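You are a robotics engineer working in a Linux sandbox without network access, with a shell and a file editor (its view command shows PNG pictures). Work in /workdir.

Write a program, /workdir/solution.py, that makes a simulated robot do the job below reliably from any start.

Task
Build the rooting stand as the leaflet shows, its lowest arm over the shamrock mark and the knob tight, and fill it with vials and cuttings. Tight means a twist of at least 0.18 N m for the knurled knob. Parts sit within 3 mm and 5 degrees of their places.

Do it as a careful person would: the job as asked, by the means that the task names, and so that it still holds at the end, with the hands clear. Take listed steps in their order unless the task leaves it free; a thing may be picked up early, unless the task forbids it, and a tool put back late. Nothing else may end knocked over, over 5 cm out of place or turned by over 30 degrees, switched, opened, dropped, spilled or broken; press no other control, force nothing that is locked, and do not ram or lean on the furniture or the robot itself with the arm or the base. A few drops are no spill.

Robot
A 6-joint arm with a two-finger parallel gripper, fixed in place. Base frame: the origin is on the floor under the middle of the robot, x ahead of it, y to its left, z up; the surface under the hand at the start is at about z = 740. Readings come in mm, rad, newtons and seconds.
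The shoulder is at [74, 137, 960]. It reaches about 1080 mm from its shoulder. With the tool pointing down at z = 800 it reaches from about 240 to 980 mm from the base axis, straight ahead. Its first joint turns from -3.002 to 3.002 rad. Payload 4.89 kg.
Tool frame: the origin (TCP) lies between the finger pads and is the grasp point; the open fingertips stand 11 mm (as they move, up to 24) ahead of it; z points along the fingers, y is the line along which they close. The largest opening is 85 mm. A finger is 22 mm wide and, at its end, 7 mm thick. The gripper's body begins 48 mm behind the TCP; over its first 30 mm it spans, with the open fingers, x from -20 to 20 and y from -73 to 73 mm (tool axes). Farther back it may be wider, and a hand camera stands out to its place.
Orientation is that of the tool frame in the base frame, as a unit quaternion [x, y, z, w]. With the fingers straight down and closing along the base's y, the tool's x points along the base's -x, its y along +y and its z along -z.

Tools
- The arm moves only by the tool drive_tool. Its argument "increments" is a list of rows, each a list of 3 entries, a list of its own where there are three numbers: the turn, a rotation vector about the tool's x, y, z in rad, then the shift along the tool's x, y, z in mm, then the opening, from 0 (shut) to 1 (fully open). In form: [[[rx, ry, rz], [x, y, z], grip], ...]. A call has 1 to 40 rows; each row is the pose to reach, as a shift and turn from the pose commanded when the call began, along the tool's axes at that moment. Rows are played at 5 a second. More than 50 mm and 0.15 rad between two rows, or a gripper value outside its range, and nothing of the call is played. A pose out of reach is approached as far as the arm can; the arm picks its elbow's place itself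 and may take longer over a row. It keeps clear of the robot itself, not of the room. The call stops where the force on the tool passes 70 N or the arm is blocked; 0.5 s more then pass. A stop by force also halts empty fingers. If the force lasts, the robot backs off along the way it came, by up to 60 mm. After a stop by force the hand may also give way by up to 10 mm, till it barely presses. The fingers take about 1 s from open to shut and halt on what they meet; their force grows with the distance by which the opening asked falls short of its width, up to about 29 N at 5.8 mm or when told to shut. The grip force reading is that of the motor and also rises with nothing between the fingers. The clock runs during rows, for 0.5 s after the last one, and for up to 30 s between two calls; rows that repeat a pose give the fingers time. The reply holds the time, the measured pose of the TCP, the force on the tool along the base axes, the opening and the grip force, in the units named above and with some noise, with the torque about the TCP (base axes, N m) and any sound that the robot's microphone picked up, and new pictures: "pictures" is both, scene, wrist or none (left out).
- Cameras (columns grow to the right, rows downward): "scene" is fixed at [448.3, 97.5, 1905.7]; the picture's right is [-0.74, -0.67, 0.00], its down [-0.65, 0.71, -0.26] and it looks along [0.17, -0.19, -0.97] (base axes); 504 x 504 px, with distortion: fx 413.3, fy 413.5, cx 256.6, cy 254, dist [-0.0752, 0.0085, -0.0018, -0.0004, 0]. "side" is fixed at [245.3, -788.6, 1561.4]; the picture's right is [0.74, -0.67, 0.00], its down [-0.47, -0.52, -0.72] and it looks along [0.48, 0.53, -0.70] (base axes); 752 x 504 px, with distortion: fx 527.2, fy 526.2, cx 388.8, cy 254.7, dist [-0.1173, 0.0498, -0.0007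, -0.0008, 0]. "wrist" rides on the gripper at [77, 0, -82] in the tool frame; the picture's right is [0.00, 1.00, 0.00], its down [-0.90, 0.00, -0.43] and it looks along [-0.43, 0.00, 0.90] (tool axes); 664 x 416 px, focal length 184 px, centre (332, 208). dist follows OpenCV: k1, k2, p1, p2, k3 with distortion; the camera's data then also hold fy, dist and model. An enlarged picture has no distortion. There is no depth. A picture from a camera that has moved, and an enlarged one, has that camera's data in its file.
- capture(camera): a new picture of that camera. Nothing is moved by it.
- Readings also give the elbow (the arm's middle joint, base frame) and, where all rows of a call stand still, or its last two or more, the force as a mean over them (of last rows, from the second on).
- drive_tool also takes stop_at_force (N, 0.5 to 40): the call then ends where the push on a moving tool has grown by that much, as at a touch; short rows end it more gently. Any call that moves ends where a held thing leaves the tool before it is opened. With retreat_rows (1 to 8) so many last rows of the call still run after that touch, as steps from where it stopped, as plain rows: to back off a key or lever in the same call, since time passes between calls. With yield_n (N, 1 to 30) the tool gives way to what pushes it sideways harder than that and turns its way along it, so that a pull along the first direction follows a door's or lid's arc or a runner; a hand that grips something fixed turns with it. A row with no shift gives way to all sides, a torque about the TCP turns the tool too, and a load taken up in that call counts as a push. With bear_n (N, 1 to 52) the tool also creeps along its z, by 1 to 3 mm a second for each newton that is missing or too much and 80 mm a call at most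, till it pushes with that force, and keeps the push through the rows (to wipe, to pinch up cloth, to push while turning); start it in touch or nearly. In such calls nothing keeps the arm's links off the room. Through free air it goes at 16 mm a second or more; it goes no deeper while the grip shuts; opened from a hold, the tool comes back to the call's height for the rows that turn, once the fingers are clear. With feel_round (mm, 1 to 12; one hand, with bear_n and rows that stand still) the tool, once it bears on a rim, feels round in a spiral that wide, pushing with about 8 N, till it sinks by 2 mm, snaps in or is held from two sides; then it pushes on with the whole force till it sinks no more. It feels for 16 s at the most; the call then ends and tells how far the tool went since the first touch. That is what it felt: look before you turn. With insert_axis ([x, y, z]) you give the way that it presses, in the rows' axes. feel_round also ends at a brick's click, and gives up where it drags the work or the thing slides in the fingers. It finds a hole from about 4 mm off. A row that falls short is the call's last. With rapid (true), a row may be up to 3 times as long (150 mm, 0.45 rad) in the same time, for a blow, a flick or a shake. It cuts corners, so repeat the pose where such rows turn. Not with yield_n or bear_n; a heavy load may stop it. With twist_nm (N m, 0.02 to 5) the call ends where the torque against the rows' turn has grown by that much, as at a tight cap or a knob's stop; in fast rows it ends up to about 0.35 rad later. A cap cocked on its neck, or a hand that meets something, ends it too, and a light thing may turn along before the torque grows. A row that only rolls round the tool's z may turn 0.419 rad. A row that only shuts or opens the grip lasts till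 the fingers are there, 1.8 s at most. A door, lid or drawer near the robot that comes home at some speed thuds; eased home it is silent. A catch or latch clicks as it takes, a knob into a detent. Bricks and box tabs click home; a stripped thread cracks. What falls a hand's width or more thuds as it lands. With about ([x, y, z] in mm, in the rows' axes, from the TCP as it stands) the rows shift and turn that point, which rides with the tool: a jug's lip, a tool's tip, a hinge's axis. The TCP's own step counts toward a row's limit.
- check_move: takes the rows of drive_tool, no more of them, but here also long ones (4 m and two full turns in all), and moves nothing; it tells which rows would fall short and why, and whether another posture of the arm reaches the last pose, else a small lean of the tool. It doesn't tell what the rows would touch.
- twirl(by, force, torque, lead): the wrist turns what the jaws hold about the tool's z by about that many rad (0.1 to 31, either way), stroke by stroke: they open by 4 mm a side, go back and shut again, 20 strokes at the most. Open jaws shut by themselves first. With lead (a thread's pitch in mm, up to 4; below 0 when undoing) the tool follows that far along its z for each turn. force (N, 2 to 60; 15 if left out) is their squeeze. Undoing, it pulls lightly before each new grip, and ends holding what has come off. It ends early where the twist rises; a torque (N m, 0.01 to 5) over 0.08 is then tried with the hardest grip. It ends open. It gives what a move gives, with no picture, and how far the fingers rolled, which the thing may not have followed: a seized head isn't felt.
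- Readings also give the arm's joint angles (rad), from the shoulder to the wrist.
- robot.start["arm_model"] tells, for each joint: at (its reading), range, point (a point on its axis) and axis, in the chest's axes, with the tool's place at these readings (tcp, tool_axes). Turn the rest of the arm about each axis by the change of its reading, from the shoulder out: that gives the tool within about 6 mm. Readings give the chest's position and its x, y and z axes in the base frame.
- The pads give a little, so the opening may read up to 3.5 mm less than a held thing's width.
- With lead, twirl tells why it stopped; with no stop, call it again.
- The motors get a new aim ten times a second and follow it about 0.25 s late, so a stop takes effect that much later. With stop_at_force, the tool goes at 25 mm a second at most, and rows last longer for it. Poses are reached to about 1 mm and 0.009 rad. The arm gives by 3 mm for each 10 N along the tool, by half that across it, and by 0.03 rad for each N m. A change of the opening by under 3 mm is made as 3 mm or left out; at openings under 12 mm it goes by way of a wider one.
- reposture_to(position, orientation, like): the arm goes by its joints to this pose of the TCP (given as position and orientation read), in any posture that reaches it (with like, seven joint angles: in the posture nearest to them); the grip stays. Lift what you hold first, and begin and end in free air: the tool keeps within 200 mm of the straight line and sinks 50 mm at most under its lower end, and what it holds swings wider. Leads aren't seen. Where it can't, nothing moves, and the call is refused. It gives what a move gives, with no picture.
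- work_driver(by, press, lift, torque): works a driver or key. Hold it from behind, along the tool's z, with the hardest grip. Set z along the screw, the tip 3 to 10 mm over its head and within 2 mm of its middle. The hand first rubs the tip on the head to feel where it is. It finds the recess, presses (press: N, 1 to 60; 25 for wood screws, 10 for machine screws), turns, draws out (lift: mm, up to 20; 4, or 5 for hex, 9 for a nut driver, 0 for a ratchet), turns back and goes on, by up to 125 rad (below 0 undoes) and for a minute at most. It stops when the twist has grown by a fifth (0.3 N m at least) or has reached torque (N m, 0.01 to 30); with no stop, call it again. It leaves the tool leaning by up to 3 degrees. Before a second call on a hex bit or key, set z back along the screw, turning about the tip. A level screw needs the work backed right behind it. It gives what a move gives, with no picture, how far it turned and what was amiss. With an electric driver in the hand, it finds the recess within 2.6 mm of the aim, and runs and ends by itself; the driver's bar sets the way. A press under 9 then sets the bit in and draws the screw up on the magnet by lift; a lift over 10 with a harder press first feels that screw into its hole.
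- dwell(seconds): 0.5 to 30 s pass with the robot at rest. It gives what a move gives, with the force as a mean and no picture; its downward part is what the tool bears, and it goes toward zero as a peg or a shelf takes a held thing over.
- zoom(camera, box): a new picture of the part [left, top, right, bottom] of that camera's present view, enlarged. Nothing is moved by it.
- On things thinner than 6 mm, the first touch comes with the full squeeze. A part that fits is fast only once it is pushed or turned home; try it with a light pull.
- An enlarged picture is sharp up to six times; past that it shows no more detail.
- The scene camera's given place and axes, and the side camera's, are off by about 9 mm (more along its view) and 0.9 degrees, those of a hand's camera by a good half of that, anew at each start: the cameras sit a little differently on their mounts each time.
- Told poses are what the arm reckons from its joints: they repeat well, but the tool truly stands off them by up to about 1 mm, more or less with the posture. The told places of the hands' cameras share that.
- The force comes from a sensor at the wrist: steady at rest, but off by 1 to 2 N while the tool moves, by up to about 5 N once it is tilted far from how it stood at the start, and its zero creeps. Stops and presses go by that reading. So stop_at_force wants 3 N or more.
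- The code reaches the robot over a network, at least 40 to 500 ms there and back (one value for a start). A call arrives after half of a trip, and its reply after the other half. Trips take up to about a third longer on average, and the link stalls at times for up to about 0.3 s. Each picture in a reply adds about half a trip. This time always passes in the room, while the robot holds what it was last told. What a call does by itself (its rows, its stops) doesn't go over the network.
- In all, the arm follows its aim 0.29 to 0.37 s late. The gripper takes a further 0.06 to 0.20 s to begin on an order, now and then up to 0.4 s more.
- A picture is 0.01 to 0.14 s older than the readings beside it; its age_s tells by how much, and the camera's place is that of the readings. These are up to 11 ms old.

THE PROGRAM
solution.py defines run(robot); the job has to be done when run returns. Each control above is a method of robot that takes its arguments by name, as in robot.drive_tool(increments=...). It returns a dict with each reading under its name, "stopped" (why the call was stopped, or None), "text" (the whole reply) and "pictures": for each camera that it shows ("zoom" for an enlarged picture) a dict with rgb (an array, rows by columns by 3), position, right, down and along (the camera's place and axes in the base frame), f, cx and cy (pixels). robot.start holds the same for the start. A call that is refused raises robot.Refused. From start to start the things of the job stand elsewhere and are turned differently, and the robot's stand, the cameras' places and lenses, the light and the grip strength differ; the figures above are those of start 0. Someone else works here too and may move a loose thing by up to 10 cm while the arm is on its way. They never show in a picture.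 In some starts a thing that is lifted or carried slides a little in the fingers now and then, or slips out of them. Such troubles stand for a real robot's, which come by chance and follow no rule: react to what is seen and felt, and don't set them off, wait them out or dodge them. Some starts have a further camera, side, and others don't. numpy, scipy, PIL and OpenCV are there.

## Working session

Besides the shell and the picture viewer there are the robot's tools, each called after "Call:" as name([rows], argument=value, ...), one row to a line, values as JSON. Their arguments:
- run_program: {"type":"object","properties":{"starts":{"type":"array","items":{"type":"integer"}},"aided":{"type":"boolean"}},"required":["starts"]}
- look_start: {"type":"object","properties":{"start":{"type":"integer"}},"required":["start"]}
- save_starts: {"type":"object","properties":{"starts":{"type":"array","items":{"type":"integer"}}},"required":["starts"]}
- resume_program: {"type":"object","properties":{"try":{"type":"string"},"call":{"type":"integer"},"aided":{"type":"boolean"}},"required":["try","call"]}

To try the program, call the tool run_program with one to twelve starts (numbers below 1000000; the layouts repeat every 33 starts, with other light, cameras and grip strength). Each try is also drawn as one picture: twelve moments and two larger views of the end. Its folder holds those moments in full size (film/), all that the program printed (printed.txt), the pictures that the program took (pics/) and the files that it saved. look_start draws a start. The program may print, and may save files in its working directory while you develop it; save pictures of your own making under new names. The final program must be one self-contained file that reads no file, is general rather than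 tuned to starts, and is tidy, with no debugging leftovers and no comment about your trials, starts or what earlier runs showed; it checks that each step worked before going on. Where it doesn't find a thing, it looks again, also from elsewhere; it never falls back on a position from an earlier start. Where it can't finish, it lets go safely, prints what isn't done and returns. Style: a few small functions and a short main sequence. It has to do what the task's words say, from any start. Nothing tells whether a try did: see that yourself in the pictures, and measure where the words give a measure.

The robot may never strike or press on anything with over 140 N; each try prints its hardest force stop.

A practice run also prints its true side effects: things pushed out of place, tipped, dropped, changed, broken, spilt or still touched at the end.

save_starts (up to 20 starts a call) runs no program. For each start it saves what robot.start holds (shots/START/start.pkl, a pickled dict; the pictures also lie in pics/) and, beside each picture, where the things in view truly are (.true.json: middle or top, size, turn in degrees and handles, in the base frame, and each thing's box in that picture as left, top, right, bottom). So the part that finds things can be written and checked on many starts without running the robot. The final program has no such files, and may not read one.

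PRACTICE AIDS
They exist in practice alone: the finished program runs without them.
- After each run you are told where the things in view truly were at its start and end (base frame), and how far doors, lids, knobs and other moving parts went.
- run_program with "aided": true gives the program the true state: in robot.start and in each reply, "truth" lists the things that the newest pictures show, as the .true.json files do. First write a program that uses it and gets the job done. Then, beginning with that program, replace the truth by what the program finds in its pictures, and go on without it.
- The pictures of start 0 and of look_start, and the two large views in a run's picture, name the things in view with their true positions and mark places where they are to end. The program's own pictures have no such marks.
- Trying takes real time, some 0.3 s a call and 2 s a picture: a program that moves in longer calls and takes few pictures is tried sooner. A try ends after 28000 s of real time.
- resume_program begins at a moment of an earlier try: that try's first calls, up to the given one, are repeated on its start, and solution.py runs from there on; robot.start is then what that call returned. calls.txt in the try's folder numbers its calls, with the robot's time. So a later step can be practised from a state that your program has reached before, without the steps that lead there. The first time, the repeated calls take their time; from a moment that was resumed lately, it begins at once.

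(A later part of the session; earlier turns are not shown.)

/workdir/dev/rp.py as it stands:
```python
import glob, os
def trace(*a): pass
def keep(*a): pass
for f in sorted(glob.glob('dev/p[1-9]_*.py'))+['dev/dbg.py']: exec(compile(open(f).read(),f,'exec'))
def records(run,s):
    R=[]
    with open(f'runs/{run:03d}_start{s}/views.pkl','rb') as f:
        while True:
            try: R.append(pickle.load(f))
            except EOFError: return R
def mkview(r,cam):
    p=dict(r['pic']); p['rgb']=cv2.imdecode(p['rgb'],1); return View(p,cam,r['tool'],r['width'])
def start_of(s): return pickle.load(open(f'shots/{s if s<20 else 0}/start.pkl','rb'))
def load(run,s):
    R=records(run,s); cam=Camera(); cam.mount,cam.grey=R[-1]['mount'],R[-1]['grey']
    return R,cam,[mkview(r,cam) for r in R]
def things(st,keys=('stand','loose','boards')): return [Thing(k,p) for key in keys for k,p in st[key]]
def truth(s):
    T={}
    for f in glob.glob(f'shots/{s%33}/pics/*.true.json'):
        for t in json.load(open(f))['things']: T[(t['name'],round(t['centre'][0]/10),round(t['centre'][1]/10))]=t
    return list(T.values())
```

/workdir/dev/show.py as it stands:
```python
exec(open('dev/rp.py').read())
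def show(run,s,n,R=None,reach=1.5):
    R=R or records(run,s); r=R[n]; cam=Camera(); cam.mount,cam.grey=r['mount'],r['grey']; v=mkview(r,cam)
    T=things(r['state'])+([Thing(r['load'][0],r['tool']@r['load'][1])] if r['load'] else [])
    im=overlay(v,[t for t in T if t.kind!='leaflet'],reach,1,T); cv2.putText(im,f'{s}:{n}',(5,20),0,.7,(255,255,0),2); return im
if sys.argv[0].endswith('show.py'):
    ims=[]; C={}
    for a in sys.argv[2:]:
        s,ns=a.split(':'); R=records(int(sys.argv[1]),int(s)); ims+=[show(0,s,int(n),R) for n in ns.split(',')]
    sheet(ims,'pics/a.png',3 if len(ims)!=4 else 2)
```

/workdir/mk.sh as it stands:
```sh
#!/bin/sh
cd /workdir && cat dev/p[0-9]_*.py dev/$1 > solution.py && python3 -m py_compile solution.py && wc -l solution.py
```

```bash
cd /workdir && grep -v "view \|  play" runs/027_start12/trace.txt | grep -v "homing\|choice" | cut -c1-200 | head -190
```

```text
  64 calibrated 0.88 [635.39, 230.29, 739.9] [-8.18, 2.66, -4.15, -0.0, -0.0, -0.0] facing 22.96
 404 map [[foot [635.0, 230.0, 838.0] 0.88] [low rack [655.0, -10.0, 756.0] 0.92] [tall rack [655.0, -115.0, 761.0] 0.91] [vial [513.0, 119.0, 776.0] 0.86] [vial [415.0, 121.0, 776.0] 0.84] [vial [766
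 404 STEP 0 collar 0
 427 load 0.79 0.79 [0.84, -0.02, -0.71] [0.01, 0.15, 0.0]
 434 stand 0.34 [0.12, -0.14, -0.0] -0.03
 434 load 0.84 0.84 [0.58, -0.08, -1.06] [0.04, -0.71, 0.05]
 450 slid [-0.31, 0.06, 2.61] [0.3, 0.5, 1.1]
 452 slid [-0.51, 0.16, 2.41] [0.0, 0.0, 0.6]
 454 slid [-0.11, 0.16, 2.31] [0.3, -0.4, 0.2]
 457 slid [-0.11, -0.24, 2.41] [0.3, 0.1, 1.3]
 460 slid [-0.11, -0.14, 2.31] [0.8, -0.3, 0.9]
 463 seated collar 1 0.72 [0.25, 0.03, 1.73] [-1.52, -0.03, 0.14]
 463 STEP 1 sleeve 0
 488 map [[foot [635.0, 230.0, 838.0] 0.34] [collar [635.0, 230.0, 772.0] 0.00] [spacer [574.0, 536.0, 748.0] 0.79] [spacer [848.0, 488.0, 748.0] 0.73] [sleeve [681.0, 350.0, 760.0] 0.90] [spacer [598
 488 SETBACK things are not where they were
 488 STEP 1 sleeve 1
 506 map [[foot [635.0, 230.0, 838.0] 0.34] [collar [635.0, 230.0, 772.0] 0.00] [spacer [574.0, 536.0, 748.0] 0.79] [spacer [848.0, 488.0, 748.0] 0.73] [spacer [598.0, 446.0, 748.0] 0.87] [sleeve [681
 506 SETBACK things are not where they were
 506 STEP 1 sleeve 2
 525 map [[foot [635.0, 230.0, 838.0] 0.34] [collar [635.0, 230.0, 772.0] 0.00] [spacer [574.0, 536.0, 748.0] 0.79] [spacer [848.0, 488.0, 748.0] 0.73] [spacer [598.0, 447.0, 748.0] 0.88] [sleeve [681
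 525 SETBACK things are not where they were
 525 STEP 1 sleeve 3
 551 map [[foot [635.0, 230.0, 838.0] 0.34] [collar [635.0, 230.0, 772.0] 0.00] [spacer [574.0, 536.0, 748.0] 0.79] [spacer [848.0, 488.0, 748.0] 0.73] [spacer [598.0, 447.0, 748.0] 0.89] [sleeve [681
 551 SETBACK things are not where they were
 551 STEP 1 sleeve 4
 576 map [[foot [635.0, 230.0, 838.0] 0.34] [collar [635.0, 230.0, 772.0] 0.00] [spacer [574.0, 536.0, 748.0] 0.79] [spacer [848.0, 488.0, 748.0] 0.73] [spacer [598.0, 447.0, 748.0] 0.87] [sleeve [681
 576 SETBACK things are not where they were
 576 STEP 1 sleeve 5
 602 map [[foot [635.0, 230.0, 838.0] 0.34] [collar [635.0, 230.0, 772.0] 0.00] [spacer [574.0, 536.0, 748.0] 0.79] [spacer [848.0, 488.0, 748.0] 0.73] [vial [765.0, 190.0, 776.0] 0.69] [sleeve [681.0
 602 SETBACK things are not where they were
 602 STEP 1 sleeve 6
 628 map [[foot [635.0, 230.0, 838.0] 0.34] [collar [635.0, 230.0, 772.0] 0.00] [spacer [574.0, 536.0, 748.0] 0.79] [spacer [848.0, 488.0, 748.0] 0.73] [vial [765.0, 190.0, 776.0] 0.69] [spacer [598.0
 628 SETBACK things are not where they were
 628 STEP 1 sleeve 7
 654 load 0.76 0.76 [-1.15, 0.09, 1.61] [-0.04, -0.67, 0.05]
 660 stand 0.86 [-0.84, -0.33, -0.01] -0.01
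 660 load 0.92 0.92 [0.47, 0.04, -0.11] [-0.02, 0.46, 0.02]
 676 slid [0.08, -0.2, -0.53] [0.5, -0.3, 0.8]
 679 seated sleeve 1 0.76 [-0.89, -0.56, -2.48] [-0.8, -0.35, -1.03]
 679 STEP 2 arm 0
 689 load 0.88 0.88 [0.94, -0.14, -1.18] [-0.02, -1.59, 0.0]
 697 stand 0.31 [0.96, 0.14, -0.03] 0.07
 697 load 0.94 0.94 [0.04, -0.16, 0.2] [0.04, 0.17, 0.04]
 707 slid [0.15, -0.11, 49.49] [-0.5, -1.0, -1.0]
 712 slid [0.25, -0.21, 1.99] [-0.3, -0.3, 1.2]
 716 seated arm 1 0.91 [-0.65, 0.09, 1.75] [-0.29, 4.6, -0.06]
 716 STEP 3 spacer 0
 736 map [[washer [727.0, 695.0, 744.0] 0.75] [spacer [848.0, 489.0, 748.0] 0.88] [arm [926.0, 550.0, 746.0] 0.78] [arm [725.0, 466.0, 746.0] 0.76]]
 736 SETBACK things are not where they were
 736 STEP 3 spacer 1
 752 map [[knob [776.0, 267.0, 751.0] 0.76] [spacer [573.0, 536.0, 748.0] 0.91] [spacer [598.0, 446.0, 748.0] 0.89] [arm [725.0, 466.0, 746.0] 0.72]]
 752 SETBACK things are not where they were
 752 STEP 3 spacer 2
 774 map [[spacer [574.0, 536.0, 748.0] 0.87] [arm [576.0, 678.0, 746.0] 0.82] [arm [725.0, 466.0, 746.0] 0.82] [washer [727.0, 695.0, 744.0] 0.79] [spacer [598.0, 447.0, 748.0] 0.78]]
 774 SETBACK things are not where they were
 774 STEP 3 spacer 3
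 793 map [[knob [776.0, 267.0, 751.0] 0.76] [spacer [574.0, 536.0, 748.0] 0.90] [spacer [598.0, 447.0, 748.0] 0.89] [arm [724.0, 466.0, 746.0] 0.73]]
 793 SETBACK things are not where they were
 793 STEP 3 spacer 4
 811 map [[knob [776.0, 267.0, 751.0] 0.76] [spacer [573.0, 536.0, 748.0] 0.92] [spacer [597.0, 447.0, 748.0] 0.86] [arm [724.0, 466.0, 746.0] 0.71]]
 811 SETBACK things are not where they were
 811 STEP 3 spacer 5
 828 load 0.65 0.65 [0.43, 0.37, -0.19] [0.02, 0.32, 0.03]
 836 stand 0.61 [0.16, -0.15, 0.02] -0.16
 836 load 0.73 0.73 [-0.1, 0.31, 0.24] [-0.01, 0.5, -0.0]
 851 slid [0.42, -0.19, 0.48] [-0.3, -0.5, 1.3]
 854 seated spacer 1 0.61 [1.08, 0.03, 0.69] [-0.32, -0.12, -0.01]
 854 STEP 4 arm 0
 867 load 0.88 0.88 [-0.0, -0.12, 0.52] [-0.02, -0.23, 0.03]
 869 SETBACK it slipped out
 869 STEP 4 arm 1
 883 map [[arm [724.0, 466.0, 746.0] 0.71] [washer [727.0, 695.0, 744.0] 0.83] [arm [582.0, 685.0, 746.0] 0.76]]
 883 STEP 4 arm 2
 893 SETBACK it slipped out
 893 STEP 4 arm 3
 905 map [[washer [727.0, 695.0, 744.0] 0.84] [arm [591.0, 680.0, 746.0] 0.79]]
 905 STEP 4 arm 4
 915 load 0.95 0.95 [0.21, 0.03, -0.06] [0.02, 0.66, 0.01]
 922 stand 0.40 [-0.29, 0.86, 0.05] -0.01
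 922 load 0.92 0.92 [-0.11, -0.05, 0.13] [0.11, 0.38, -0.09]
 931 slid [0.34, -0.12, 0.23] [0.1, -0.5, 1.3]
 935 seated arm 1 0.85 [-1.05, -0.1, 1.22] [-0.08, 3.99, 0.52]
 935 STEP 5 spacer 0
 949 map [[knob [776.0, 267.0, 751.0] 0.76] [spacer [598.0, 446.0, 748.0] 0.89]]
 949 SETBACK things are not where they were
 949 STEP 5 spacer 1
 962 load 0.66 0.66 [0.18, 0.35, -0.73] [0.02, 0.07, 0.03]
 968 stand 0.62 [0.63, -0.47, 0.05] 0.03
 968 load 0.72 0.72 [-0.14, 0.18, 0.31] [0.0, 0.45, 0.0]
 979 slid [0.71, 0.43, 0.56] [-0.2, -0.3, 1.3]
 982 seated spacer 1 0.58 [-0.09, 0.23, 0.73] [-0.22, -1.18, 0.06]
 982 STEP 6 arm 0
 992 load 0.91 0.91 [0.06, 0.33, -0.01] [-0.01, -0.45, 0.19]
1001 stand 0.78 [-0.44, -0.2, -0.01] -0.08
1001 load 0.93 0.93 [-0.1, 0.1, 0.01] [0.04, 0.58, -0.01]
1009 slid [0.01, 0.22, -0.18] [-0.5, -0.9, 4.9]
1014 seated arm 1 0.65 [-0.16, 0.19, 1.15] [0.07, 2.31, -0.05]
1014 STEP 7 spacer 0
1026 load 0.86 0.86 [0.32, 0.06, -0.11] [0.0, -0.05, 0.0]
1032 stand 0.79 [-0.17, 0.57, 0.07] -0.01
1032 load 0.75 0.75 [-0.1, 0.01, 0.07] [-0.02, -0.29, -0.01]
1044 slid [-0.02, 0.22, -0.12] [0.9, -0.3, 1.2]
1049 seated spacer 1 0.79 [-1.12, -0.06, 0.48] [-1.08, -0.52, -0.01]
1049 STEP 8 arm 0
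1059 load 0.90 0.90 [0.32, 0.01, -0.39] [-0.03, 0.47, 0.04]
1072 stand 0.60 [-0.63, -0.91, 0.03] 0.03
1072 load 0.91 0.91 [0.35, -0.1, -0.51] [0.01, -4.26, 0.16]
1085 slid [-0.06, 0.3, 0.52] [-0.6, 0.6, 1.1]
1090 seated arm 1 0.89 [-0.9, -0.02, 1.77] [0.28, 5.4, -0.03]
1090 STEP 9 washer 0
1110 map [[washer [727.0, 695.0, 744.0] 0.80]]
1110 SETBACK things are not where they were
1110 STEP 9 washer 1
1125 load 0.69 0.69 [0.67, 0.29, 0.16] [-0.02, 0.16, -0.01]
1132 stand 0.71 [0.79, 0.85, 0.03] 0.01
1132 load 0.75 0.75 [0.74, 0.46, -0.9] [-0.02, -0.06, -0.01]
1143 slid [0.33, 0.53, 2.3] [-0.5, 0.3, 0.0]
1157 slid [0.53, 0.33, 1.9] [0.1, 1.2, 0.2]
1163 seated washer 1 0.81 [-1.12, -0.76, 1.33] [0.19, -0.81, 0.13]
1163 STEP 10 knob 0
1177 load 0.70 0.70 [1.36, 0.09, -2.01] [-0.02, -0.22, 0.0]
1182 stand 0.71 [-0.43, 0.07, -0.03] -0.26
1182 load 0.85 0.85 [0.54, 0.13, -1.01] [-0.04, -0.26, 0.0]
1463 twirl 0]] | fingers rolled: 19.722 | strokes: 7 [-0.51, -1.09, 11.47]
1650 twirl 0]] | fingers rolled: 15.708 | strokes: 6 [0.59, -1.19, 8.47]
1763 twirl 0]] | fingers rolled: 6.65 | strokes: 5 | stopped: the twist at the wrist rose to the torque asked for [0.19, -1.19, 7.17]
1765 seated knob 1 0.61 [0.16, -0.35, 0.37] [-0.52, -0.3, -0.13]
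1765 STEP 11 vial 0
1778 load 0.72 0.72 [0.33, 0.03, -0.06] [0.08, 0.06, 0.01]
1788 stand 0.20 [0.79, 0.59, -0.0] 0.03
1788 host 0.02 [0.11, 0.12, 0.0] [0.0, -0.0, -0.04]
1788 load 0.75 0.75 [0.16, 0.07, -0.18] [-0.03, -0.02, -0.0]
1795 slid [0.3, -0.52, 60.14] [0.7, 0.0, 1.1]
1801 slid [0.6, -0.32, 60.34] [1.0, 0.0, 0.3]
1807 slid [0.6, -0.32, 59.94] [0.4, -0.6, 0.5]
1813 slid [0.6, -0.12, 60.04] [0.5, -0.1, 1.2]
1819 slid [0.4, -0.12, 60.14] [0.5, -0.6, 0.9]
1823 SETBACK it did not go home
1823 STEP 11 vial 1
1838 stand 0.16 [-0.5, -0.85, -0.02] 0.16
1839 host 0.04 [0.28, 0.42, 0.02] [-0.0, -0.0, 0.05]
1839 load 0.80 0.80 [-0.68, 0.19, -0.25] [-0.16, -0.66, -0.02]
1845 slid [-0.75, 0.87, 60.21] [-0.2, 0.3, 0.9]
1850 slid [-0.35, 0.77, 60.11] [0.2, 0.6, 0.6]
1855 slid [-0.55, 0.97, 60.11] [-0.6, 0.4, 0.1]
1861 slid [-0.25, 1.17, 60.11] [-0.3, 0.7, 0.5]
1867 slid [-0.45, 1.37, 60.31] [0.0, 0.3, 0.5]
1871 SETBACK it did not go home
1871 STEP 11 vial 2
1871 put down vial [462.46, 384.17, 739.9] 0.00
1897 map [[foot [635.0, 230.0, 838.0] 0.16] [collar [635.0, 230.0, 772.0] 0.00] [sleeve [635.0, 230.0, 798.0] 0.00] [arm [597.0, 230.0, 824.0] 0.04] [spacer [635.0, 230.0, 838.0] 0.00] [arm [635.0, 19
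1897 STEP 11 vial 3
1909 load 0.66 0.66 [1.91, 0.2, -1.21] [0.02, 0.61, -0.0]
1918 stand 0.18 [0.83, 0.11, -0.02] 0.40
1918 host 0.06 [0.38, 0.74, -0.03] [0.0, 0.0, -0.03]
1918 load 0.76 0.76 [-2.05, 0.44, 0.64] [-0.18, -1.69, 0.03]
1924 slid [0.76, -0.01, 60.5] [0.2, -0.4, 1.3]
1929 slid [0.36, -0.71, 60.4] [0.6, -0.2, 1.2]
1935 slid [0.36, -0.61, 60.6] [0.0, 0.0, 1.2]
1941 slid [0.56, -0.71, 60.7] [0.4, -0.2, 1.2]
1947 slid [0.46, -0.61, 60.5] [1.0, -0.1, 1.4]
1950 SETBACK it did not go home
1950 STEP 11 vial 4
1960 stand 0.21 [-0.53, 0.26, 0.04] -0.06
1960 host 0.09 [-0.32, 0.23, 0.02] [0.0, -0.0, -0.06]
1960 load 0.72 0.72 [-0.05, 0.11, 0.43] [0.06, 0.37, -0.0]
1966 slid [-0.09, 0.64, 60.03] [-0.5, -0.2, 1.5]
1971 slid [-0.39, 0.24, 60.13] [-0.5, -0.1, 0.8]
1977 slid [-0.19, 0.54, 60.13] [0.1, 0.1, 0.9]
1982 slid [-0.09, 0.64, 60.03] [0.2, 0.0, 0.9]
1988 slid [0.11, 0.04, 60.33] [0.2, -0.2, 1.7]
1991 SETBACK it did not go home
1991 STEP 11 vial 5
1991 put down vial [312.46, 384.17, 739.9] 0.00
2016 map [[vial [461.0, 384.0, 776.0] 0.85] [vial [315.0, 385.0, 776.0] 0.80]]
2016 STEP 11 vial 6
2028 load 0.65 0.65 [0.65, -0.05, 0.11] [-0.1, 0.66, 0.01]
2041 stand 0.21 [0.14, -0.04, 0.08] 0.14
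2041 host 0.11 [0.12, 0.31, -0.02] [0.0, -0.01, -0.03]
2041 load 0.78 0.78 [-1.37, 0.01, 0.63] [-0.09, -0.93, 0.01]
2047 slid [0.21, -0.15, 59.27] [0.0, -0.4, 1.0]
2052 slid [0.21, -0.15, 59.17] [-0.2, -0.6, 1.2]
2057 slid [-0.09, -0.05, 59.07] [0.3, -0.3, 1.0]
2063 slid [0.01, -0.15, 59.17] [-0.2, -0.1, 0.8]
2069 slid [-0.09, -0.15, 59.07] [-0.4, -0.6, 0.7]
2073 SETBACK it did not go home
2073 STEP 11 vial 7
2082 stand 0.22 [-0.28, 0.08, 0.05] 0.12
2082 host 0.11 [-0.07, 0.11, 0.02] [0.0, 0.0, 0.21]
2082 load 0.73 0.73 [0.16, -0.15, -0.09] [0.08, 0.03, -0.02]
```

```bash
cd /workdir && ls runs/027_start12 | head -20; grep -n "" runs/027_start12/trace.txt | sed -n '/STEP 10 knob/,/slid/p' | cut -c1-230 | head -70
```

```text
calls.txt
film
film.png
pics
printed.txt
solution.py
trace.txt
views.pkl
646:1163 STEP 10 knob 0
647:1164 choice knob [776.0, 267.0, 751.0] cost 1.10 grip 0.74 place 0.00 tilt 0 at [-0.0, 0.0, 30.0]
648:1166   play 19 [713.30 264.90 984.50] miss [-0.12, 0.71, 0.52] [-0.14, -0.12, 0.01] F [-0.4, -0.4, 1.4] T [0.04 -0.07 0.00] w 46.10 0.00 t 1082.10  
649:1167   play 9 [728.20 281.60 894.60] miss [0.45, -0.01, -0.07] [-0.11, 0.35, -0.02] F [0.5, 0.0, 1.6] T [0.02 0.04 0.02] w 46.10 0.00 t 1084.60  
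650:1168 view 163
651:1168 homing 0.87 0.87 [-0.58, 0.09, 0.01] []
652:1169   play 7 [775.60 267.20 814.70] miss [-0.59, -0.14, -0.16] [0.29, -0.21, -0.04] F [-0.3, -0.4, 1.7] T [0.07 -0.05 0.01] w 46.10 0.00 t 1087.00  
653:1169 view 164
654:1169 homing 0.72 0.58 [-0.57, 0.34, 0.02] []
655:1170   play 4 [775.70 267.20 799.50] miss [-0.34, -0.34, 0.05] [-0.19, -0.15, -0.03] F [0.3, -0.4, 1.4] T [0.09 0.04 0.03] w 46.10 0.20 t 1088.80  
656:1171   play 8 5 [775.10 266.70 769.90] miss [0.26, 0.16, -0.35] [-0.19, -0.15, -0.03] F [-0.1, 0.0, 1.2] T [0.02 -0.01 0.01] w 46.10 0.10 t 1091.10  
657:1173   play 3 [775.10 266.70 770.00] miss [-0.0, 0.0, -0.1] [-0.0, 0.0, 0.0] F [0.1, 0.2, 1.3] T [-0.01 0.00 0.02] w 31.70 30.90 t 1093.50  
658:1174   play 3 [775.10 266.70 770.00] miss [0.0, -0.0, 0.0] [-0.0, 0.0, 0.0] F [0.1, 0.0, 1.4] T [0.01 0.01 0.01] w 31.70 30.60 t 1094.90  
659:1176   play 10 12 [775.10 266.50 814.10] miss [0.2, -0.04, 0.9] [-0.0, 0.0, 0.0] F [-0.2, 0.1, 0.5] T [0.03 -0.04 -0.01] w 31.70 31.20 t 1097.70  
660:1177 view 165
661:1177 load 0.70 0.70 [1.36, 0.09, -2.01] [-0.02, -0.22, 0.0]
662:1179   play 9 [678.50 226.60 1004.10] miss [-0.7, 0.6, -0.49] [0.05, 0.38, -0.02] F [0.5, -0.1, 0.8] T [0.04 0.06 0.01] w 31.70 30.60 t 1100.60  
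663:1180 view 166
664:1181   play 6 [589.50 235.50 1003.20] miss [-0.22, 0.04, 0.34] [0.1, -0.19, -0.02] F [0.2, -0.4, 1.1] T [0.11 0.03 0.01] w 31.70 31.00 t 1102.80  
665:1182 view 167
666:1182 stand 0.71 [-0.43, 0.07, -0.03] -0.26
667:1182 load 0.85 0.85 [0.54, 0.13, -1.01] [-0.04, -0.26, 0.0]
668:1184   play 6 [635.00 231.20 984.50] miss [-0.02, -0.09, 0.03] [0.01, 0.11, 0.2] F [-0.1, -0.1, 1.1] T [0.02 0.00 0.02] w 31.70 30.70 t 1105.40  
669:1186   play 5 4 [635.10 231.20 966.60] miss [-0.03, -0.19, -0.07] [0.01, 0.11, -0.28] F [0.3, -0.5, 1.4] T [0.07 0.03 0.02] w 31.70 30.90 t 1107.10  
670:1192   play 13 4 [635.00 231.00 963.70] miss [0.19, -0.13, -9.17] [0.01, 0.11, -0.28] F [-0.1, -0.7, 0.9] T [0.14 -0.02 0.02] w 31.70 30.80 t 1109.10 stopped in row 7: the force on the tool changed by as much as was asked; the
671:1463 twirl 0]] | fingers rolled: 19.722 | strokes: 7 [-0.51, -1.09, 11.47]
672:1650 twirl 0]] | fingers rolled: 15.708 | strokes: 6 [0.59, -1.19, 8.47]
673:1763 twirl 0]] | fingers rolled: 6.65 | strokes: 5 | stopped: the twist at the wrist rose to the torque asked for [0.19, -1.19, 7.17]
674:1764   play 3 [635.10 230.00 957.30] miss [0.0, -0.0, -0.1] [0.0, 0.0, -0.0] F [0.3, -0.2, 1.9] T [0.06 0.03 0.03] w 46.80 0.10 t 1295.20  
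675:1765   play 7 [635.60 230.30 1002.70] miss [0.3, 0.02, -0.4] [0.0, 0.0, -0.0] F [0.2, -0.5, 0.8] T [0.07 0.04 0.00] w 46.80 0.10 t 1297.50  
676:1765 view 168
677:1765 seated knob 1 0.61 [0.16, -0.35, 0.37] [-0.52, -0.3, -0.13]
678:1765 STEP 11 vial 0
679:1767 choice vial [513.0, 119.0, 776.0] cost 1.33 grip 1.15 place 0.18 tilt 9 at [-2.0, 0.0, 87.0]
680:1770   play 20 [466.30 100.20 951.10] miss [-0.41, -0.21, 0.21] [-0.06, 0.24, 0.22] F [0.1, -0.4, 0.6] T [0.13 0.03 0.03] w 43.60 0.10 t 1303.90  
681:1770 view 169
682:1770 homing 0.89 0.87 [0.24, -0.54, -0.01] []
683:1771   play 7 [508.40 127.00 871.00] miss [-0.54, -0.1, 0.28] [0.21, -0.18, -0.03] F [-0.7, -0.8, 1.0] T [0.17 -0.10 0.05] w 43.60 0.00 t 1306.30  
684:1771 view 170
685:1771 homing 0.89 0.90 [0.39, -0.48, -0.04] []
686:1772   play 3 [509.70 124.50 857.20] miss [0.25, 0.28, -0.67] [-0.15, -0.01, -0.04] F [-0.7, -0.4, 1.5] T [0.15 -0.10 0.05] w 43.60 0.10 t 1307.80  
687:1773   play 8 5 [512.60 120.70 825.80] miss [-0.1, -0.11, 1.09] [-0.15, -0.01, -0.04] F [-0.9, -0.6, 1.1] T [0.15 -0.10 0.06] w 43.60 0.10 t 1310.20  
688:1774   play 3 [512.40 120.80 827.00] miss [0.0, 0.12, -1.21] [0.0, 0.0, -0.0] F [-0.6, -0.8, 1.0] T [0.17 -0.08 0.04] w 29.50 26.10 t 1312.10  
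689:1776   play 3 [512.40 120.80 827.00] miss [-0.0, 0.0, 0.0] [0.0, 0.0, -0.0] F [-0.4, -0.7, 0.9] T [0.17 -0.06 0.05] w 29.50 26.00 t 1313.50  
690:1778   play 9 12 [512.40 120.80 871.30] miss [-0.11, -0.0, 0.69] [-0.0, -0.0, 0.0] F [-0.4, -0.6, 0.4] T [0.15 -0.07 0.03] w 29.50 25.30 t 1316.00  
691:1778 view 171
692:1778 load 0.72 0.72 [0.33, 0.03, -0.06] [0.08, 0.06, 0.01]
693:1781   play 10 [558.10 231.30 1052.20] miss [-0.2, 0.26, 0.01] [0.19, 0.22, -0.04] F [-0.8, -1.0, 0.3] T [0.21 -0.13 0.06] w 29.50 25.70 t 1319.00  
694:1782 view 172
695:1784   play 6 [577.30 273.00 996.50] miss [0.03, 0.22, -0.32] [0.01, -0.33, -0.09] F [-0.3, -0.8, 1.3] T [0.18 -0.03 0.04] w 29.50 26.10 t 1321.20  
696:1784 view 173
697:1787   play 7 [529.10 197.40 957.20] miss [-0.27, -0.27, -0.67] [-0.13, 0.32, -0.21] F [-0.2, -0.4, 0.6] T [0.12 -0.03 0.04] w 29.50 25.80 t 1323.60  
698:1787 view 174
699:1788 stand 0.20 [0.79, 0.59, -0.0] 0.03
700:1788 host 0.02 [0.11, 0.12, 0.0] [0.0, -0.0, -0.04]
701:1788 load 0.75 0.75 [0.16, 0.07, -0.18] [-0.03, -0.02, -0.0]
702:1790   play 6 [557.30 230.30 938.30] miss [0.17, 0.48, 0.39] [0.16, -0.42, 0.39] F [-0.8, -0.7, 1.0] T [0.17 -0.11 0.06] w 29.50 25.20 t 1326.50  
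703:1795   play 34 5 [557.70 230.30 916.80] miss [10.36, 0.14, -61.78] [-0.05, 0.27, -0.21] F [-0.1, -0.7, 2.1] T [0.16 -0.05 0.04] w 29.50 25.80 t 1328.80 stopped in row 9: the force on the tool changed by as much as was asked; t
704:1795 slid [0.3, -0.52, 60.14] [0.7, 0.0, 1.1]
```

```bash
cd /workdir && python3 dev/show.py 27 12:166,167,168,172,173,174
```

```text
(no output)
```

View /workdir/pics/a.png

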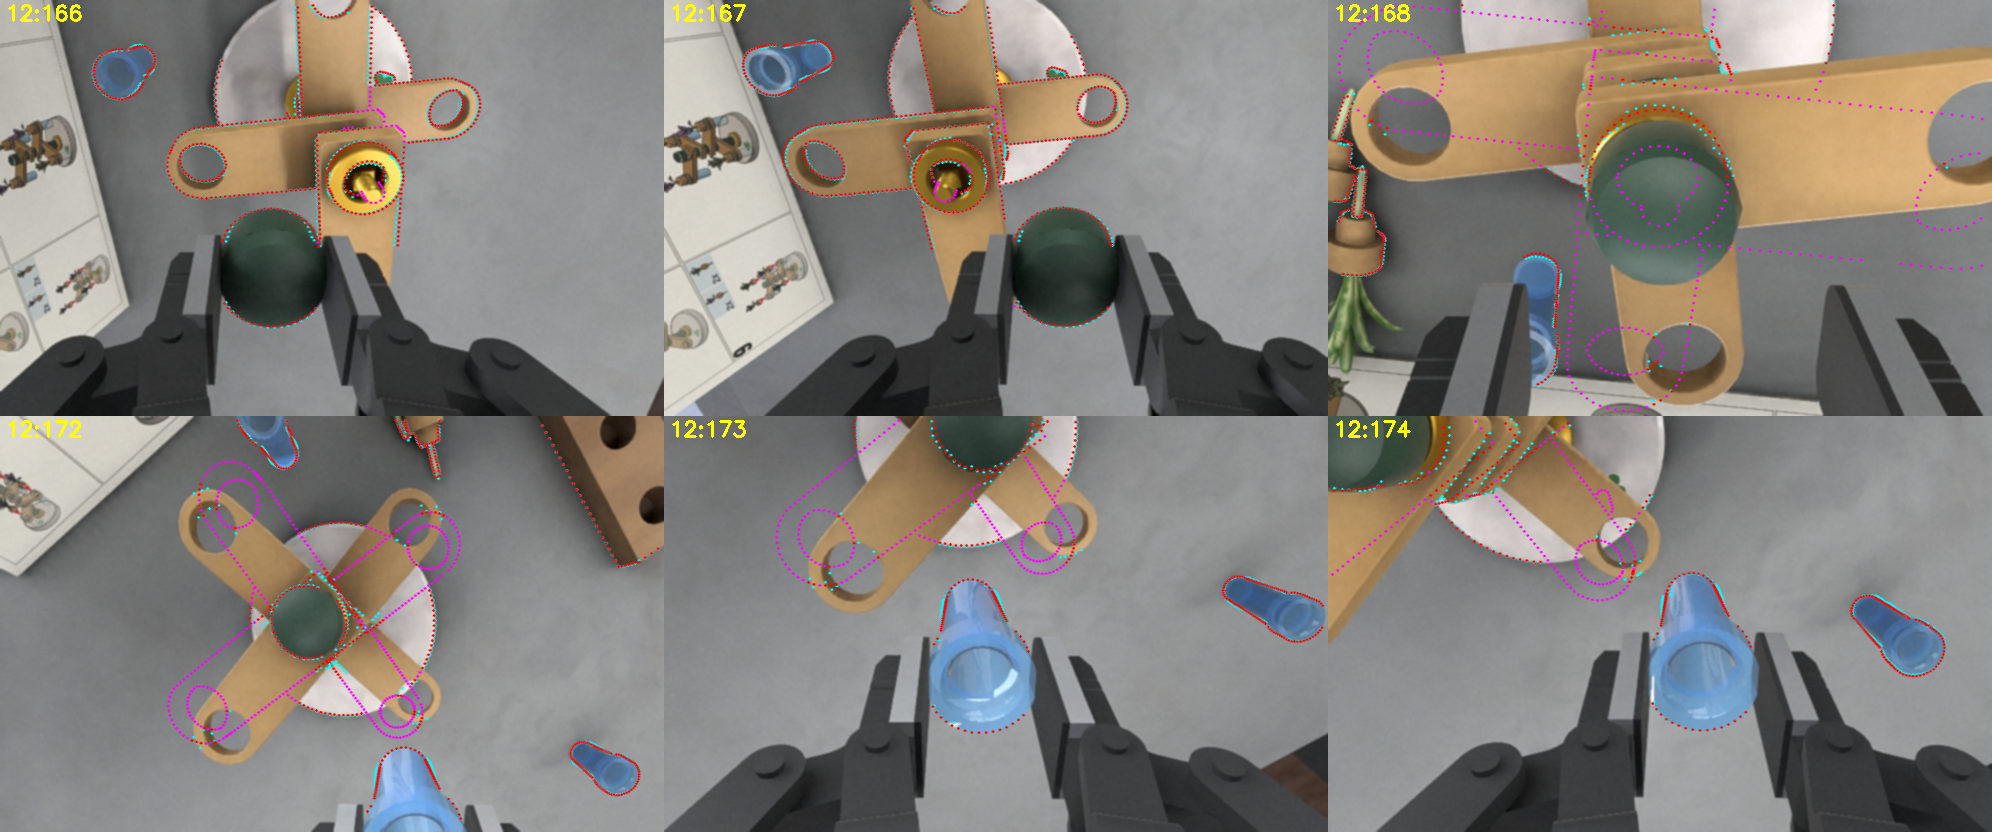

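```bash
cd /workdir && for d in runs/02[0-7]_start* runs/01[3-9]_start*; do if grep -q twirl $d/trace.txt 2>/dev/null; then echo "$d: $(grep twirl $d/trace.txt | sed 's/.*rolled: //; s/ | strokes: /,/; s/| stopped: the twist at the wrist rose to the torque asked for/STOP/' | tr '\n' ';') next: $(grep -A30 'seated knob' $d/trace.txt | grep -m1 ' stand ')"; fi; done; grep -i twirl runs/027_start12/calls.txt
```

```text
runs/027_start0: 18.5,7 [-0.61, -0.31, 5.49];15.708,6 [-1.01, -0.41, 3.49];3.944,4 STOP [-0.61, -0.31, 3.69]; next: 1453 stand 0.81 [0.1, 0.58, -0.16] 0.17
runs/027_start1: 17.453,7 [-0.72, -0.7, 10.44];15.708,6 [-0.72, -0.7, 8.44];6.685,5 STOP [-0.62, -0.6, 7.64]; next: 1355 stand 0.79 [0.63, -0.18, -0.28] -0.00
runs/027_start12: 19.722,7 [-0.51, -1.09, 11.47];15.708,6 [0.59, -1.19, 8.47];6.65,5 STOP [0.19, -1.19, 7.17]; next: 1788 stand 0.20 [0.79, 0.59, -0.0] 0.03
runs/027_start13: 16.581,6 [-0.4, -0.11, 6.71];15.708,6 [-0.7, 0.09, 3.61];5.306,4 STOP [-0.7, 0.59, 2.71]; next: 1338 stand 0.72 [0.76, 0.01, -0.3] 0.46
runs/027_start14: 19.024,7 [-0.89, 0.45, 5.66];15.708,6 [-1.09, 0.85, 3.96];3.159,5 STOP [-0.89, 0.95, 4.26]; next: 1359 stand 0.73 [1.26, -0.28, -0.29] -0.06
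runs/027_start17: 19.199,7 [0.68, 0.76, 4.84];15.708,6 [0.98, 0.56, 2.24];3.159,4 STOP [0.68, 0.36, 2.24]; next: 1457 stand 0.76 [-0.72, -0.71, -0.07] 0.35
runs/027_start4: 16.406,6 [0.12, -0.33, 5.31];15.708,6 [0.42, 0.07, 2.11];5.306,4 STOP [0.12, -0.63, 1.11]; next: 1402 stand 0.78 [0.56, 0.19, -0.3] -0.14
runs/027_start9: 17.279,7 [-0.67, -1.18, 8.26];15.708,6 [-0.57, -0.68, 5.56];6.632,5 STOP [-0.47, -0.48, 4.26]; next: 1542 stand 0.70 [1.6, -0.1, -0.23] -0.09
runs/013_start2: 16.581,6 [-0.33, 1.2, 13.21];15.708,6 [-0.13, 1.6, 10.91];7.051,5 STOP [-0.63, 1.3, 8.61]; next: 
runs/013_start7: 19.722,7 [1.51, -2.59, 9.69];15.708,6 [1.51, -2.29, 7.49];6.632,5 STOP [1.51, -2.29, 6.49]; next: 
481 1178.7 s twirl
482 1246.2 s twirl
483 1293.9 s twirl
```

```bash
cd /workdir && grep -n -B4 -A3 twirl runs/013_start7/calls.txt | head -30; grep twirl runs/013_start7/trace.txt; grep -A40 "STEP.*knob" runs/013_start7/trace.txt | cut -c1-220 | tail -25; cat dev/resume.json; cat runs/027_start12/printed.txt | tail -5
```

```text
279-279 638.7 s zoom
280-280 641.0 s drive_tool
281-281 642.8 s drive_tool
282-282 645.0 s drive_tool
283:283 715.1 s twirl
284:284 782.6 s twirl
285:285 831.2 s twirl
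286-286 833.0 s drive_tool
 931 twirl clock: 715.1 | position: [310.5, 432.4, 957.8] | orientation: [0.792, 0.61, -0.005, 0.0] | force: [0.6, 0.3, 0.1] | mean force: [0.23, 0.23, 0.42] | wrist_torque: [-0.04, 0.07, -0.01] | width: 47.6 | finger_force: 0.0 | joint angles: [0.773, 0.086, 0.0, 1.97, 2.046, 1.567, 2.602] | elbow: [80.9, 30.0, 1383.0] | chest position: [0.1, -0.1, 960.2] | chest axes: [[1.0, 0.0, 0.0], [0.0, 1.0, 0.0], [0.0, 0.0, 1.0]] | fingers rolled: 19.722 | strokes: 7 [1.51, -2.59, 9.69]
1133 twirl clock: 782.6 | position: [310.5, 432.7, 955.6] | orientation: [0.787, 0.616, -0.004, -0.004] | force: [0.8, 1.2, 1.2] | mean force: [0.63, 0.83, 0.83] | wrist_torque: [-0.17, 0.11, 0.01] | width: 47.6 | finger_force: 0.1 | joint angles: [0.77, 0.089, 0.0, 1.974, 2.054, 1.562, 2.583] | elbow: [82.0, 30.9, 1383.0] | chest position: [0.1, -0.1, 960.2] | chest axes: [[1.0, 0.0, 0.0], [0.0, 1.0, 0.0], [0.0, 0.0, 1.0]] | fingers rolled: 15.708 | strokes: 6 [1.51, -2.29, 7.49]
1222 twirl clock: 831.2 | position: [310.5, 432.7, 954.6] | orientation: [-0.427, 0.904, 0.002, -0.007] | force: [0.2, 0.3, 0.0] | mean force: [0.34, 0.38, 0.28] | wrist_torque: [-0.05, 0.02, 0.0] | width: 47.3 | finger_force: 0.0 | joint angles: [0.77, 0.091, 0.0, 1.974, 2.053, 1.562, -0.113] | elbow: [82.8, 32.1, 1382.9] | chest position: [0.1, -0.1, 960.2] | chest axes: [[1.0, 0.0, 0.0], [0.0, 1.0, 0.0], [0.0, 0.0, 1.0]] | fingers rolled: 6.632 | strokes: 5 | stopped: the twist at the wrist rose to the torque asked for [1.51, -2.29, 6.49]
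 614   play 4 [272.40 604.50 797.80] miss [-0.59, 0.46, -0.28] [-0.2, 0.16, -0.16] F [0.8, 0.2, 0.8] T [-0.03 0.11 0.01] w 45.60 t 623.10  
 616   play 8 5 [273.00 603.80 767.60] miss [-0.32, -0.42, -0.08] [-0.29, -0.15, -0.06] F [0.6, 0.4, 0.9] T [-0.07 0.07 0.01] w 45.60 t 625.60  
 617   play 3 [273.00 603.80 767.80] miss [-0.0, 0.0, -0.2] [-0.0, -0.0, -0.0] F [0.7, 0.8, 0.9] T [-0.11 0.09 0.02] w 31.60 t 627.60  
 621   play 10 12 [272.90 603.70 812.70] miss [0.14, 0.03, 0.1] [-0.0, 0.0, -0.0] F [0.1, 0.3, 0.5] T [-0.05 0.00 -0.02] w 31.60 t 630.60  
 625   play 15 [345.90 460.00 1002.80] miss [-1.02, 1.12, -0.28] [-0.13, 0.22, 0.18] F [0.5, 1.1, -0.2] T [-0.17 0.07 -0.01] w 31.60 t 634.80  
 626 view 84
 628   play 6 [274.00 408.00 1002.40] miss [0.73, -0.17, 0.31] [0.22, -0.09, 0.18] F [0.2, 1.0, 0.6] T [-0.15 0.02 -0.01] w 31.60 t 637.50  
 629 view 85
 630 stand 0.70 [0.65, 0.02, -0.44] 0.13
 631 view 86
 631 load 0.78 [1.19, -0.03, -1.54] [0.01, -0.32, 0.01]
 633   play 6 [308.50 435.40 978.20] miss [-0.62, 0.17, 0.41] [-0.13, -0.09, -0.35] F [0.2, 0.1, 0.7] T [-0.03 0.01 0.00] w 31.60 t 641.00  
 635   play 4 [309.60 434.90 965.70] miss [0.42, -0.45, -0.08] [0.08, 0.31, 0.16] F [0.1, 0.5, 0.2] T [-0.07 0.00 0.00] w 31.60 t 642.80  
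 642   play 14 4 [309.20 434.60 962.10] miss [0.49, 0.07, -9.48] [0.08, 0.31, 0.16] F [0.7, 0.8, 1.5] T [-0.16 0.06 0.02] w 31.60 t 645.00 stopped in row 7: the force on the tool changed by as much as was asked; the comm
 931 twirl clock: 715.1 | position: [310.5, 432.4, 957.8] | orientation: [0.792, 0.61, -0.005, 0.0] | force: [0.6, 0.3, 0.1] | mean force: [0.23, 0.23, 0.42] | wrist_torque: [-0.04, 0.07, -0.01] | width: 47.6 | finger_fo
1133 twirl clock: 782.6 | position: [310.5, 432.7, 955.6] | orientation: [0.787, 0.616, -0.004, -0.004] | force: [0.8, 1.2, 1.2] | mean force: [0.63, 0.83, 0.83] | wrist_torque: [-0.17, 0.11, 0.01] | width: 47.6 | finger
1222 twirl clock: 831.2 | position: [310.5, 432.7, 954.6] | orientation: [-0.427, 0.904, 0.002, -0.007] | force: [0.2, 0.3, 0.0] | mean force: [0.34, 0.38, 0.28] | wrist_torque: [-0.05, 0.02, 0.0] | width: 47.3 | finger_
1226   play 6 15 [310.50 432.80 957.70] miss [-0.33, -0.16, 22.91] [-0.0, -0.0, 0.0] F [1.6, 2.4, -9.6] T [-0.07 0.05 0.01] w 31.60 t 833.00 stopped in row 5: the force on the tool changed by as much as was asked; the co
1226 SETBACK it did not go home
1226 STEP 10 knob 1
1229 SETBACK none can be taken
1229 STEP 10 knob 2
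1232 SETBACK none can be taken
1232 STEP 10 knob 3
1235 SETBACK none can be taken
[13,7,11]
11 vial it did not go home
11 vial it did not go home
11 vial it did not go home
11 vial it did not go home
Stopped, as vial: it did not go home. Not done: vial, vial, vial, vial, spider, purple, spider, purple.
```

```bash
cd /workdir && cp solution.py dev/solution_027.py && cat > dev/main_knob.py <<'EOF'


def run(robot):
    def say(tag, r):
        print(tag, 't', r['clock'], r['position'], 'F', r['force'], r.get('mean force'), 'T', r['wrist_torque'], 'w', r['width'], r['finger_force'], 'q6', r['joint angles'][-1], r.get('fingers rolled'), r.get('strokes'), r['stopped'], r.get('sound'), flush=True)
        return r
    say('start', robot.start)
    for _ in range(6):
        r = say('twirl', robot.twirl(by=31, force=20, torque=0.08, lead=2.0))
        if r['stopped']: break
    print(r['text'])
    z = [0, 0, 0]; g = 22 / 85
    say('shut', robot.drive_tool(increments=[[z, z, g]] * 6))
    say('still', robot.dwell(seconds=1))
    robot.capture(camera='wrist')
    for k in range(14):
        say('turn', robot.drive_tool(increments=[[[0, 0, 0.03 * i], z, g] for i in (1, 2, 3, 4, 4, 4)]))
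        if k % 3 == 2: robot.capture(camera='wrist')
    robot.capture(camera='wrist')
EOF
./mk.sh main_knob.py
```

```text
1506 solution.py
```

Call:
resume_program(try="013_start7", call=282)

```text
start 7: the program ran to its end; ended at 861 s after 25 calls; force stops 0; side effects: rs knob is still touched; picture: runs/028_start7/film.png
truly, at the start (base frame, mm): marble foot middle [310.0, 432.0, 838.0], turned -74.0 degrees; foot collar middle [473.0, 651.0, 746.0], turned 151.0 degrees; long sleeve middle [73.0, 591.0, 760.0], turned 179.0 degrees; oak arm middle [40.0, 729.0, 746.0], turned 137.0 degrees; spacer ring middle [528.0, 612.0, 748.0], turned -177.0 degrees; oak arm middle [213.0, 684.0, 746.0], turned -8.0 degrees; spacer ring middle [333.0, 882.0, 748.0], turned 75.0 degrees; oak arm middle [371.0, 786.0, 746.0], turned -61.0 degrees; spacer ring middle [327.0, 650.0, 748.0], turned -101.0 degrees; oak arm middle [189.0, 926.0, 746.0], turned -92.0 degrees; top washer middle [385.0, 570.0, 744.0], turned -106.0 degrees; blue vial middle [481.0, 487.0, 776.0], turned -49.0 degrees; spider plantlet middle [890.0, 257.0, 753.0], turned -126.0 degrees; blue vial middle [473.0, 210.0, 776.0], turned -106.0 degrees; purple cutting middle [484.0, 408.0, 757.0], turned 160.0 degrees; blue vial middle [548.0, 501.0, 776.0], turned 149.0 degrees
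truly, at the end (base frame, mm): marble foot middle [313.0, 432.0, 839.0], turned -77.0 degrees; foot collar middle [313.0, 433.0, 772.0], turned -92.0 degrees; long sleeve middle [313.0, 432.0, 798.0], turned 150.0 degrees; oak arm middle [321.0, 395.0, 852.0], turned -77.0 degrees; spacer ring middle [312.0, 431.0, 894.0], turned -170.0 degrees; oak arm middle [276.0, 423.0, 824.0], turned -167.0 degrees; spacer ring middle [313.0, 432.0, 838.0], turned -101.0 degrees; oak arm middle [349.0, 439.0, 880.0], turned 12.0 degrees; spacer ring middle [313.0, 432.0, 866.0], turned 6.0 degrees; oak arm middle [305.0, 468.0, 908.0], turned 102.0 degrees; top washer middle [313.0, 431.0, 919.0], turned 158.0 degrees; blue vial middle [481.0, 487.0, 776.0], turned -49.0 degrees; spider plantlet middle [890.0, 257.0, 753.0], turned -126.0 degrees; blue vial middle [473.0, 210.0, 776.0], turned -106.0 degrees; purple cutting middle [484.0, 408.0, 757.0], turned 160.0 degrees; blue vial middle [548.0, 501.0, 776.0], turned 149.0 degrees
6, 0.25, 0.45]
wrist_torque: [-0.04, 0.01, 0.0]
width: 46.8
finger_force: 0.0
joint angles: [0.771, 0.087, 0.0, 1.972, 2.051, 1.566, 1.55]
elbow: [81.1, 30.9, 1383.1]
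chest position: [0.1, -0.1, 960.2]
chest axes: [[1.0, 0.0, 0.0], [0.0, 1.0, 0.0], [0.0, 0.0, 1.0]]
fingers rolled: 8.412
strokes: 5
stopped: the twist at the wrist rose to the torque asked for
shut t 826.6 [310.4, 432.6, 956.8] F [0.3, 0.2, 1.2] [0.39, 0.24, 0.87] T [-0.03, 0.02, -0.01] w 31.6 21.7 q6 1.55 None None None None
still t 828.4 [310.4, 432.6, 956.8] F [0.5, 0.4, 0.8] [0.42, 0.21, 1.06] T [-0.05, 0.04, 0.0] w 31.6 21.7 q6 1.55 None None None None
turn t 831.0 [310.4, 432.6, 956.8] F [0.6, -0.1, 0.5] [0.54, 0.15, 0.47] T [-0.01, 0.06, 0.15] w 31.6 22.1 q6 1.662 None None None None
turn t 833.1 [310.4, 432.6, 956.8] F [0.4, 0.4, 0.1] [0.62, 0.54, 0.24] T [-0.09, 0.04, 0.21] w 31.6 22.2 q6 1.784 None None None None
turn t 835.3 [310.6, 432.4, 956.8] F [0.2, -0.2, 0.9] [0.14, -0.04, 0.76] T [-0.06, 0.01, 0.25] w 30.8 25.9 q6 1.897 None None None None
turn t 837.9 [310.6, 432.3, 956.8] F [0.2, 0.7, 0.3] [0.32, 0.38, 0.29] T [-0.16, 0.02, 0.33] w 30.8 26.1 q6 2.016 None None None None
turn t 840.1 [310.5, 432.4, 956.8] F [-0.4, 0.4, 0.8] [-0.26, 0.36, 0.46] T [-0.06, -0.11, 0.47] w 30.8 26.1 q6 2.136 None None None None
turn t 842.3 [310.5, 432.3, 956.8] F [0.4, 0.6, 0.1] [0.75, 0.32, 0.28] T [-0.17, 0.03, 0.38] w 30.8 26.4 q6 2.253 None None None None
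turn t 844.9 [310.5, 432.4, 956.7] F [-0.1, 0.7, 1.0] [0.49, 0.77, 0.78] T [-0.04, 0.01, 0.42] w 31.6 26.8 q6 2.377 None None None None
turn t 847.1 [310.5, 432.5, 956.6] F [0.6, 0.5, 0.4] [0.65, 0.5, 0.52] T [-0.06, 0.08, 0.41] w 31.9 27.1 q6 2.496 None None None None
turn t 849.2 [310.5, 432.6, 956.6] F [1.1, 0.0, 0.6] [0.64, 0.32, 0.82] T [-0.07, 0.02, 0.36] w 31.9 27.4 q6 2.618 None None None None
turn t 851.8 [310.5, 432.7, 956.6] F [0.5, 0.2, 0.6] [0.19, 0.19, 0.71] T [-0.02, 0.04, 0.29] w 31.6 26.7 q6 2.742 None None None None
turn t 854.0 [310.5, 432.7, 956.6] F [0.3, -0.4, 1.1] [0.5, 0.13, 1.07] T [0.04, -0.01, 0.23] w 31.9 27.3 q6 2.859 None None None None
turn t 856.2 [310.6, 432.7, 956.7] F [0.4, 0.0, 0.6] [0.45, 0.35, 0.53] T [-0.1, -0.04, 0.15] w 30.8 25.7 q6 2.981 None None None None
turn t 858.6 [312.1, 431.7, 956.8] F [0.1, 3.8, 0.9] None T [-0.15, -0.12, 0.11] w 31.6 26.8 q6 3.056 None None None None
turn t 860.0 [313.4, 430.6, 957.2] F [-0.5, 4.7, 0.4] None T [-0.04, -0.05, 0.09] w 31.6 26.7 q6 3.056 None None None None
```

```bash
cd /workdir && cut -c1-250 runs/028_start7/printed.txt | head -12; ls runs/028_start7/pics; tail -28 runs/028_start7/calls.txt; python3 - <<'EOF'
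import glob
from PIL import Image
fs=sorted(glob.glob('runs/028_start7/pics/*wrist.png'))[-6:]
ims=[Image.open(f).crop((182,60,482,300)).resize((600,480),Image.LANCZOS) for f in fs]
M=Image.new('RGB',(1800,960))
for k,i in enumerate(ims): M.paste(i,(k%3*600,k//3*480))
M.save('pics/a.png'); print(fs)
EOF
```

```text
start t 645.0 [309.2, 434.5, 961.9] F [0.7, 0.8, 1.5] None T [-0.16, 0.06, 0.02] w 31.6 23.7 q6 -1.391 None None stopped in row 7: the force on the tool changed by as much as was asked; the commanded pose now lies on the row's line, as far along as t
twirl t 704.8 [310.4, 432.7, 960.7] F [0.1, 0.5, -0.3] [0.42, 0.56, -0.05] T [-0.07, 0.01, 0.0] w 47.6 0.1 q6 2.616 16.581 6 None None
twirl t 773.3 [310.2, 432.6, 958.5] F [-0.4, 0.7, 0.4] [-0.15, 0.63, 0.37] T [-0.12, -0.06, -0.01] w 47.6 0.0 q6 2.606 15.708 6 None None
twirl t 824.0 [310.4, 432.6, 956.7] F [0.2, 0.2, 0.4] [0.36, 0.25, 0.45] T [-0.04, 0.01, 0.0] w 46.8 0.0 q6 1.55 8.412 5 the twist at the wrist rose to the torque asked for None
clock: 824.0
position: [310.4, 432.6, 956.7]
orientation: [0.379, 0.925, -0.002, -0.004]
force: [0.2, 0.2, 0.4]
mean force: [0.36, 0.25, 0.45]
wrist_torque: [-0.04, 0.01, 0.0]
width: 46.8
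finger_force: 0.0
332_wrist.json
332_wrist.png
336_wrist.json
336_wrist.png
340_wrist.json
340_wrist.png
344_wrist.json
344_wrist.png
348_wrist.json
348_wrist.png
351_wrist.json
351_wrist.png
280 641.0 s drive_tool
281 642.8 s drive_tool
282 645.0 s drive_tool
283 704.8 s twirl
284 773.3 s twirl
285 824.0 s twirl
286 826.6 s drive_tool
287 828.4 s dwell
288 828.6 s capture
289 831.0 s drive_tool
290 833.1 s drive_tool
291 835.3 s drive_tool
292 835.6 s capture
293 837.9 s drive_tool
294 840.1 s drive_tool
295 842.3 s drive_tool
296 842.5 s capture
297 844.9 s drive_tool
298 847.1 s drive_tool
299 849.2 s drive_tool
300 849.5 s capture
301 851.8 s drive_tool
302 854.0 s drive_tool
303 856.2 s drive_tool
304 856.5 s capture
305 858.6 s drive_tool
306 860.0 s drive_tool
307 860.3 s capture
['runs/028_start7/pics/332_wrist.png', 'runs/028_start7/pics/336_wrist.png', 'runs/028_start7/pics/340_wrist.png', 'runs/028_start7/pics/344_wrist.png', 'runs/028_start7/pics/348_wrist.png', 'runs/028_start7/pics/351_wrist.png']
```

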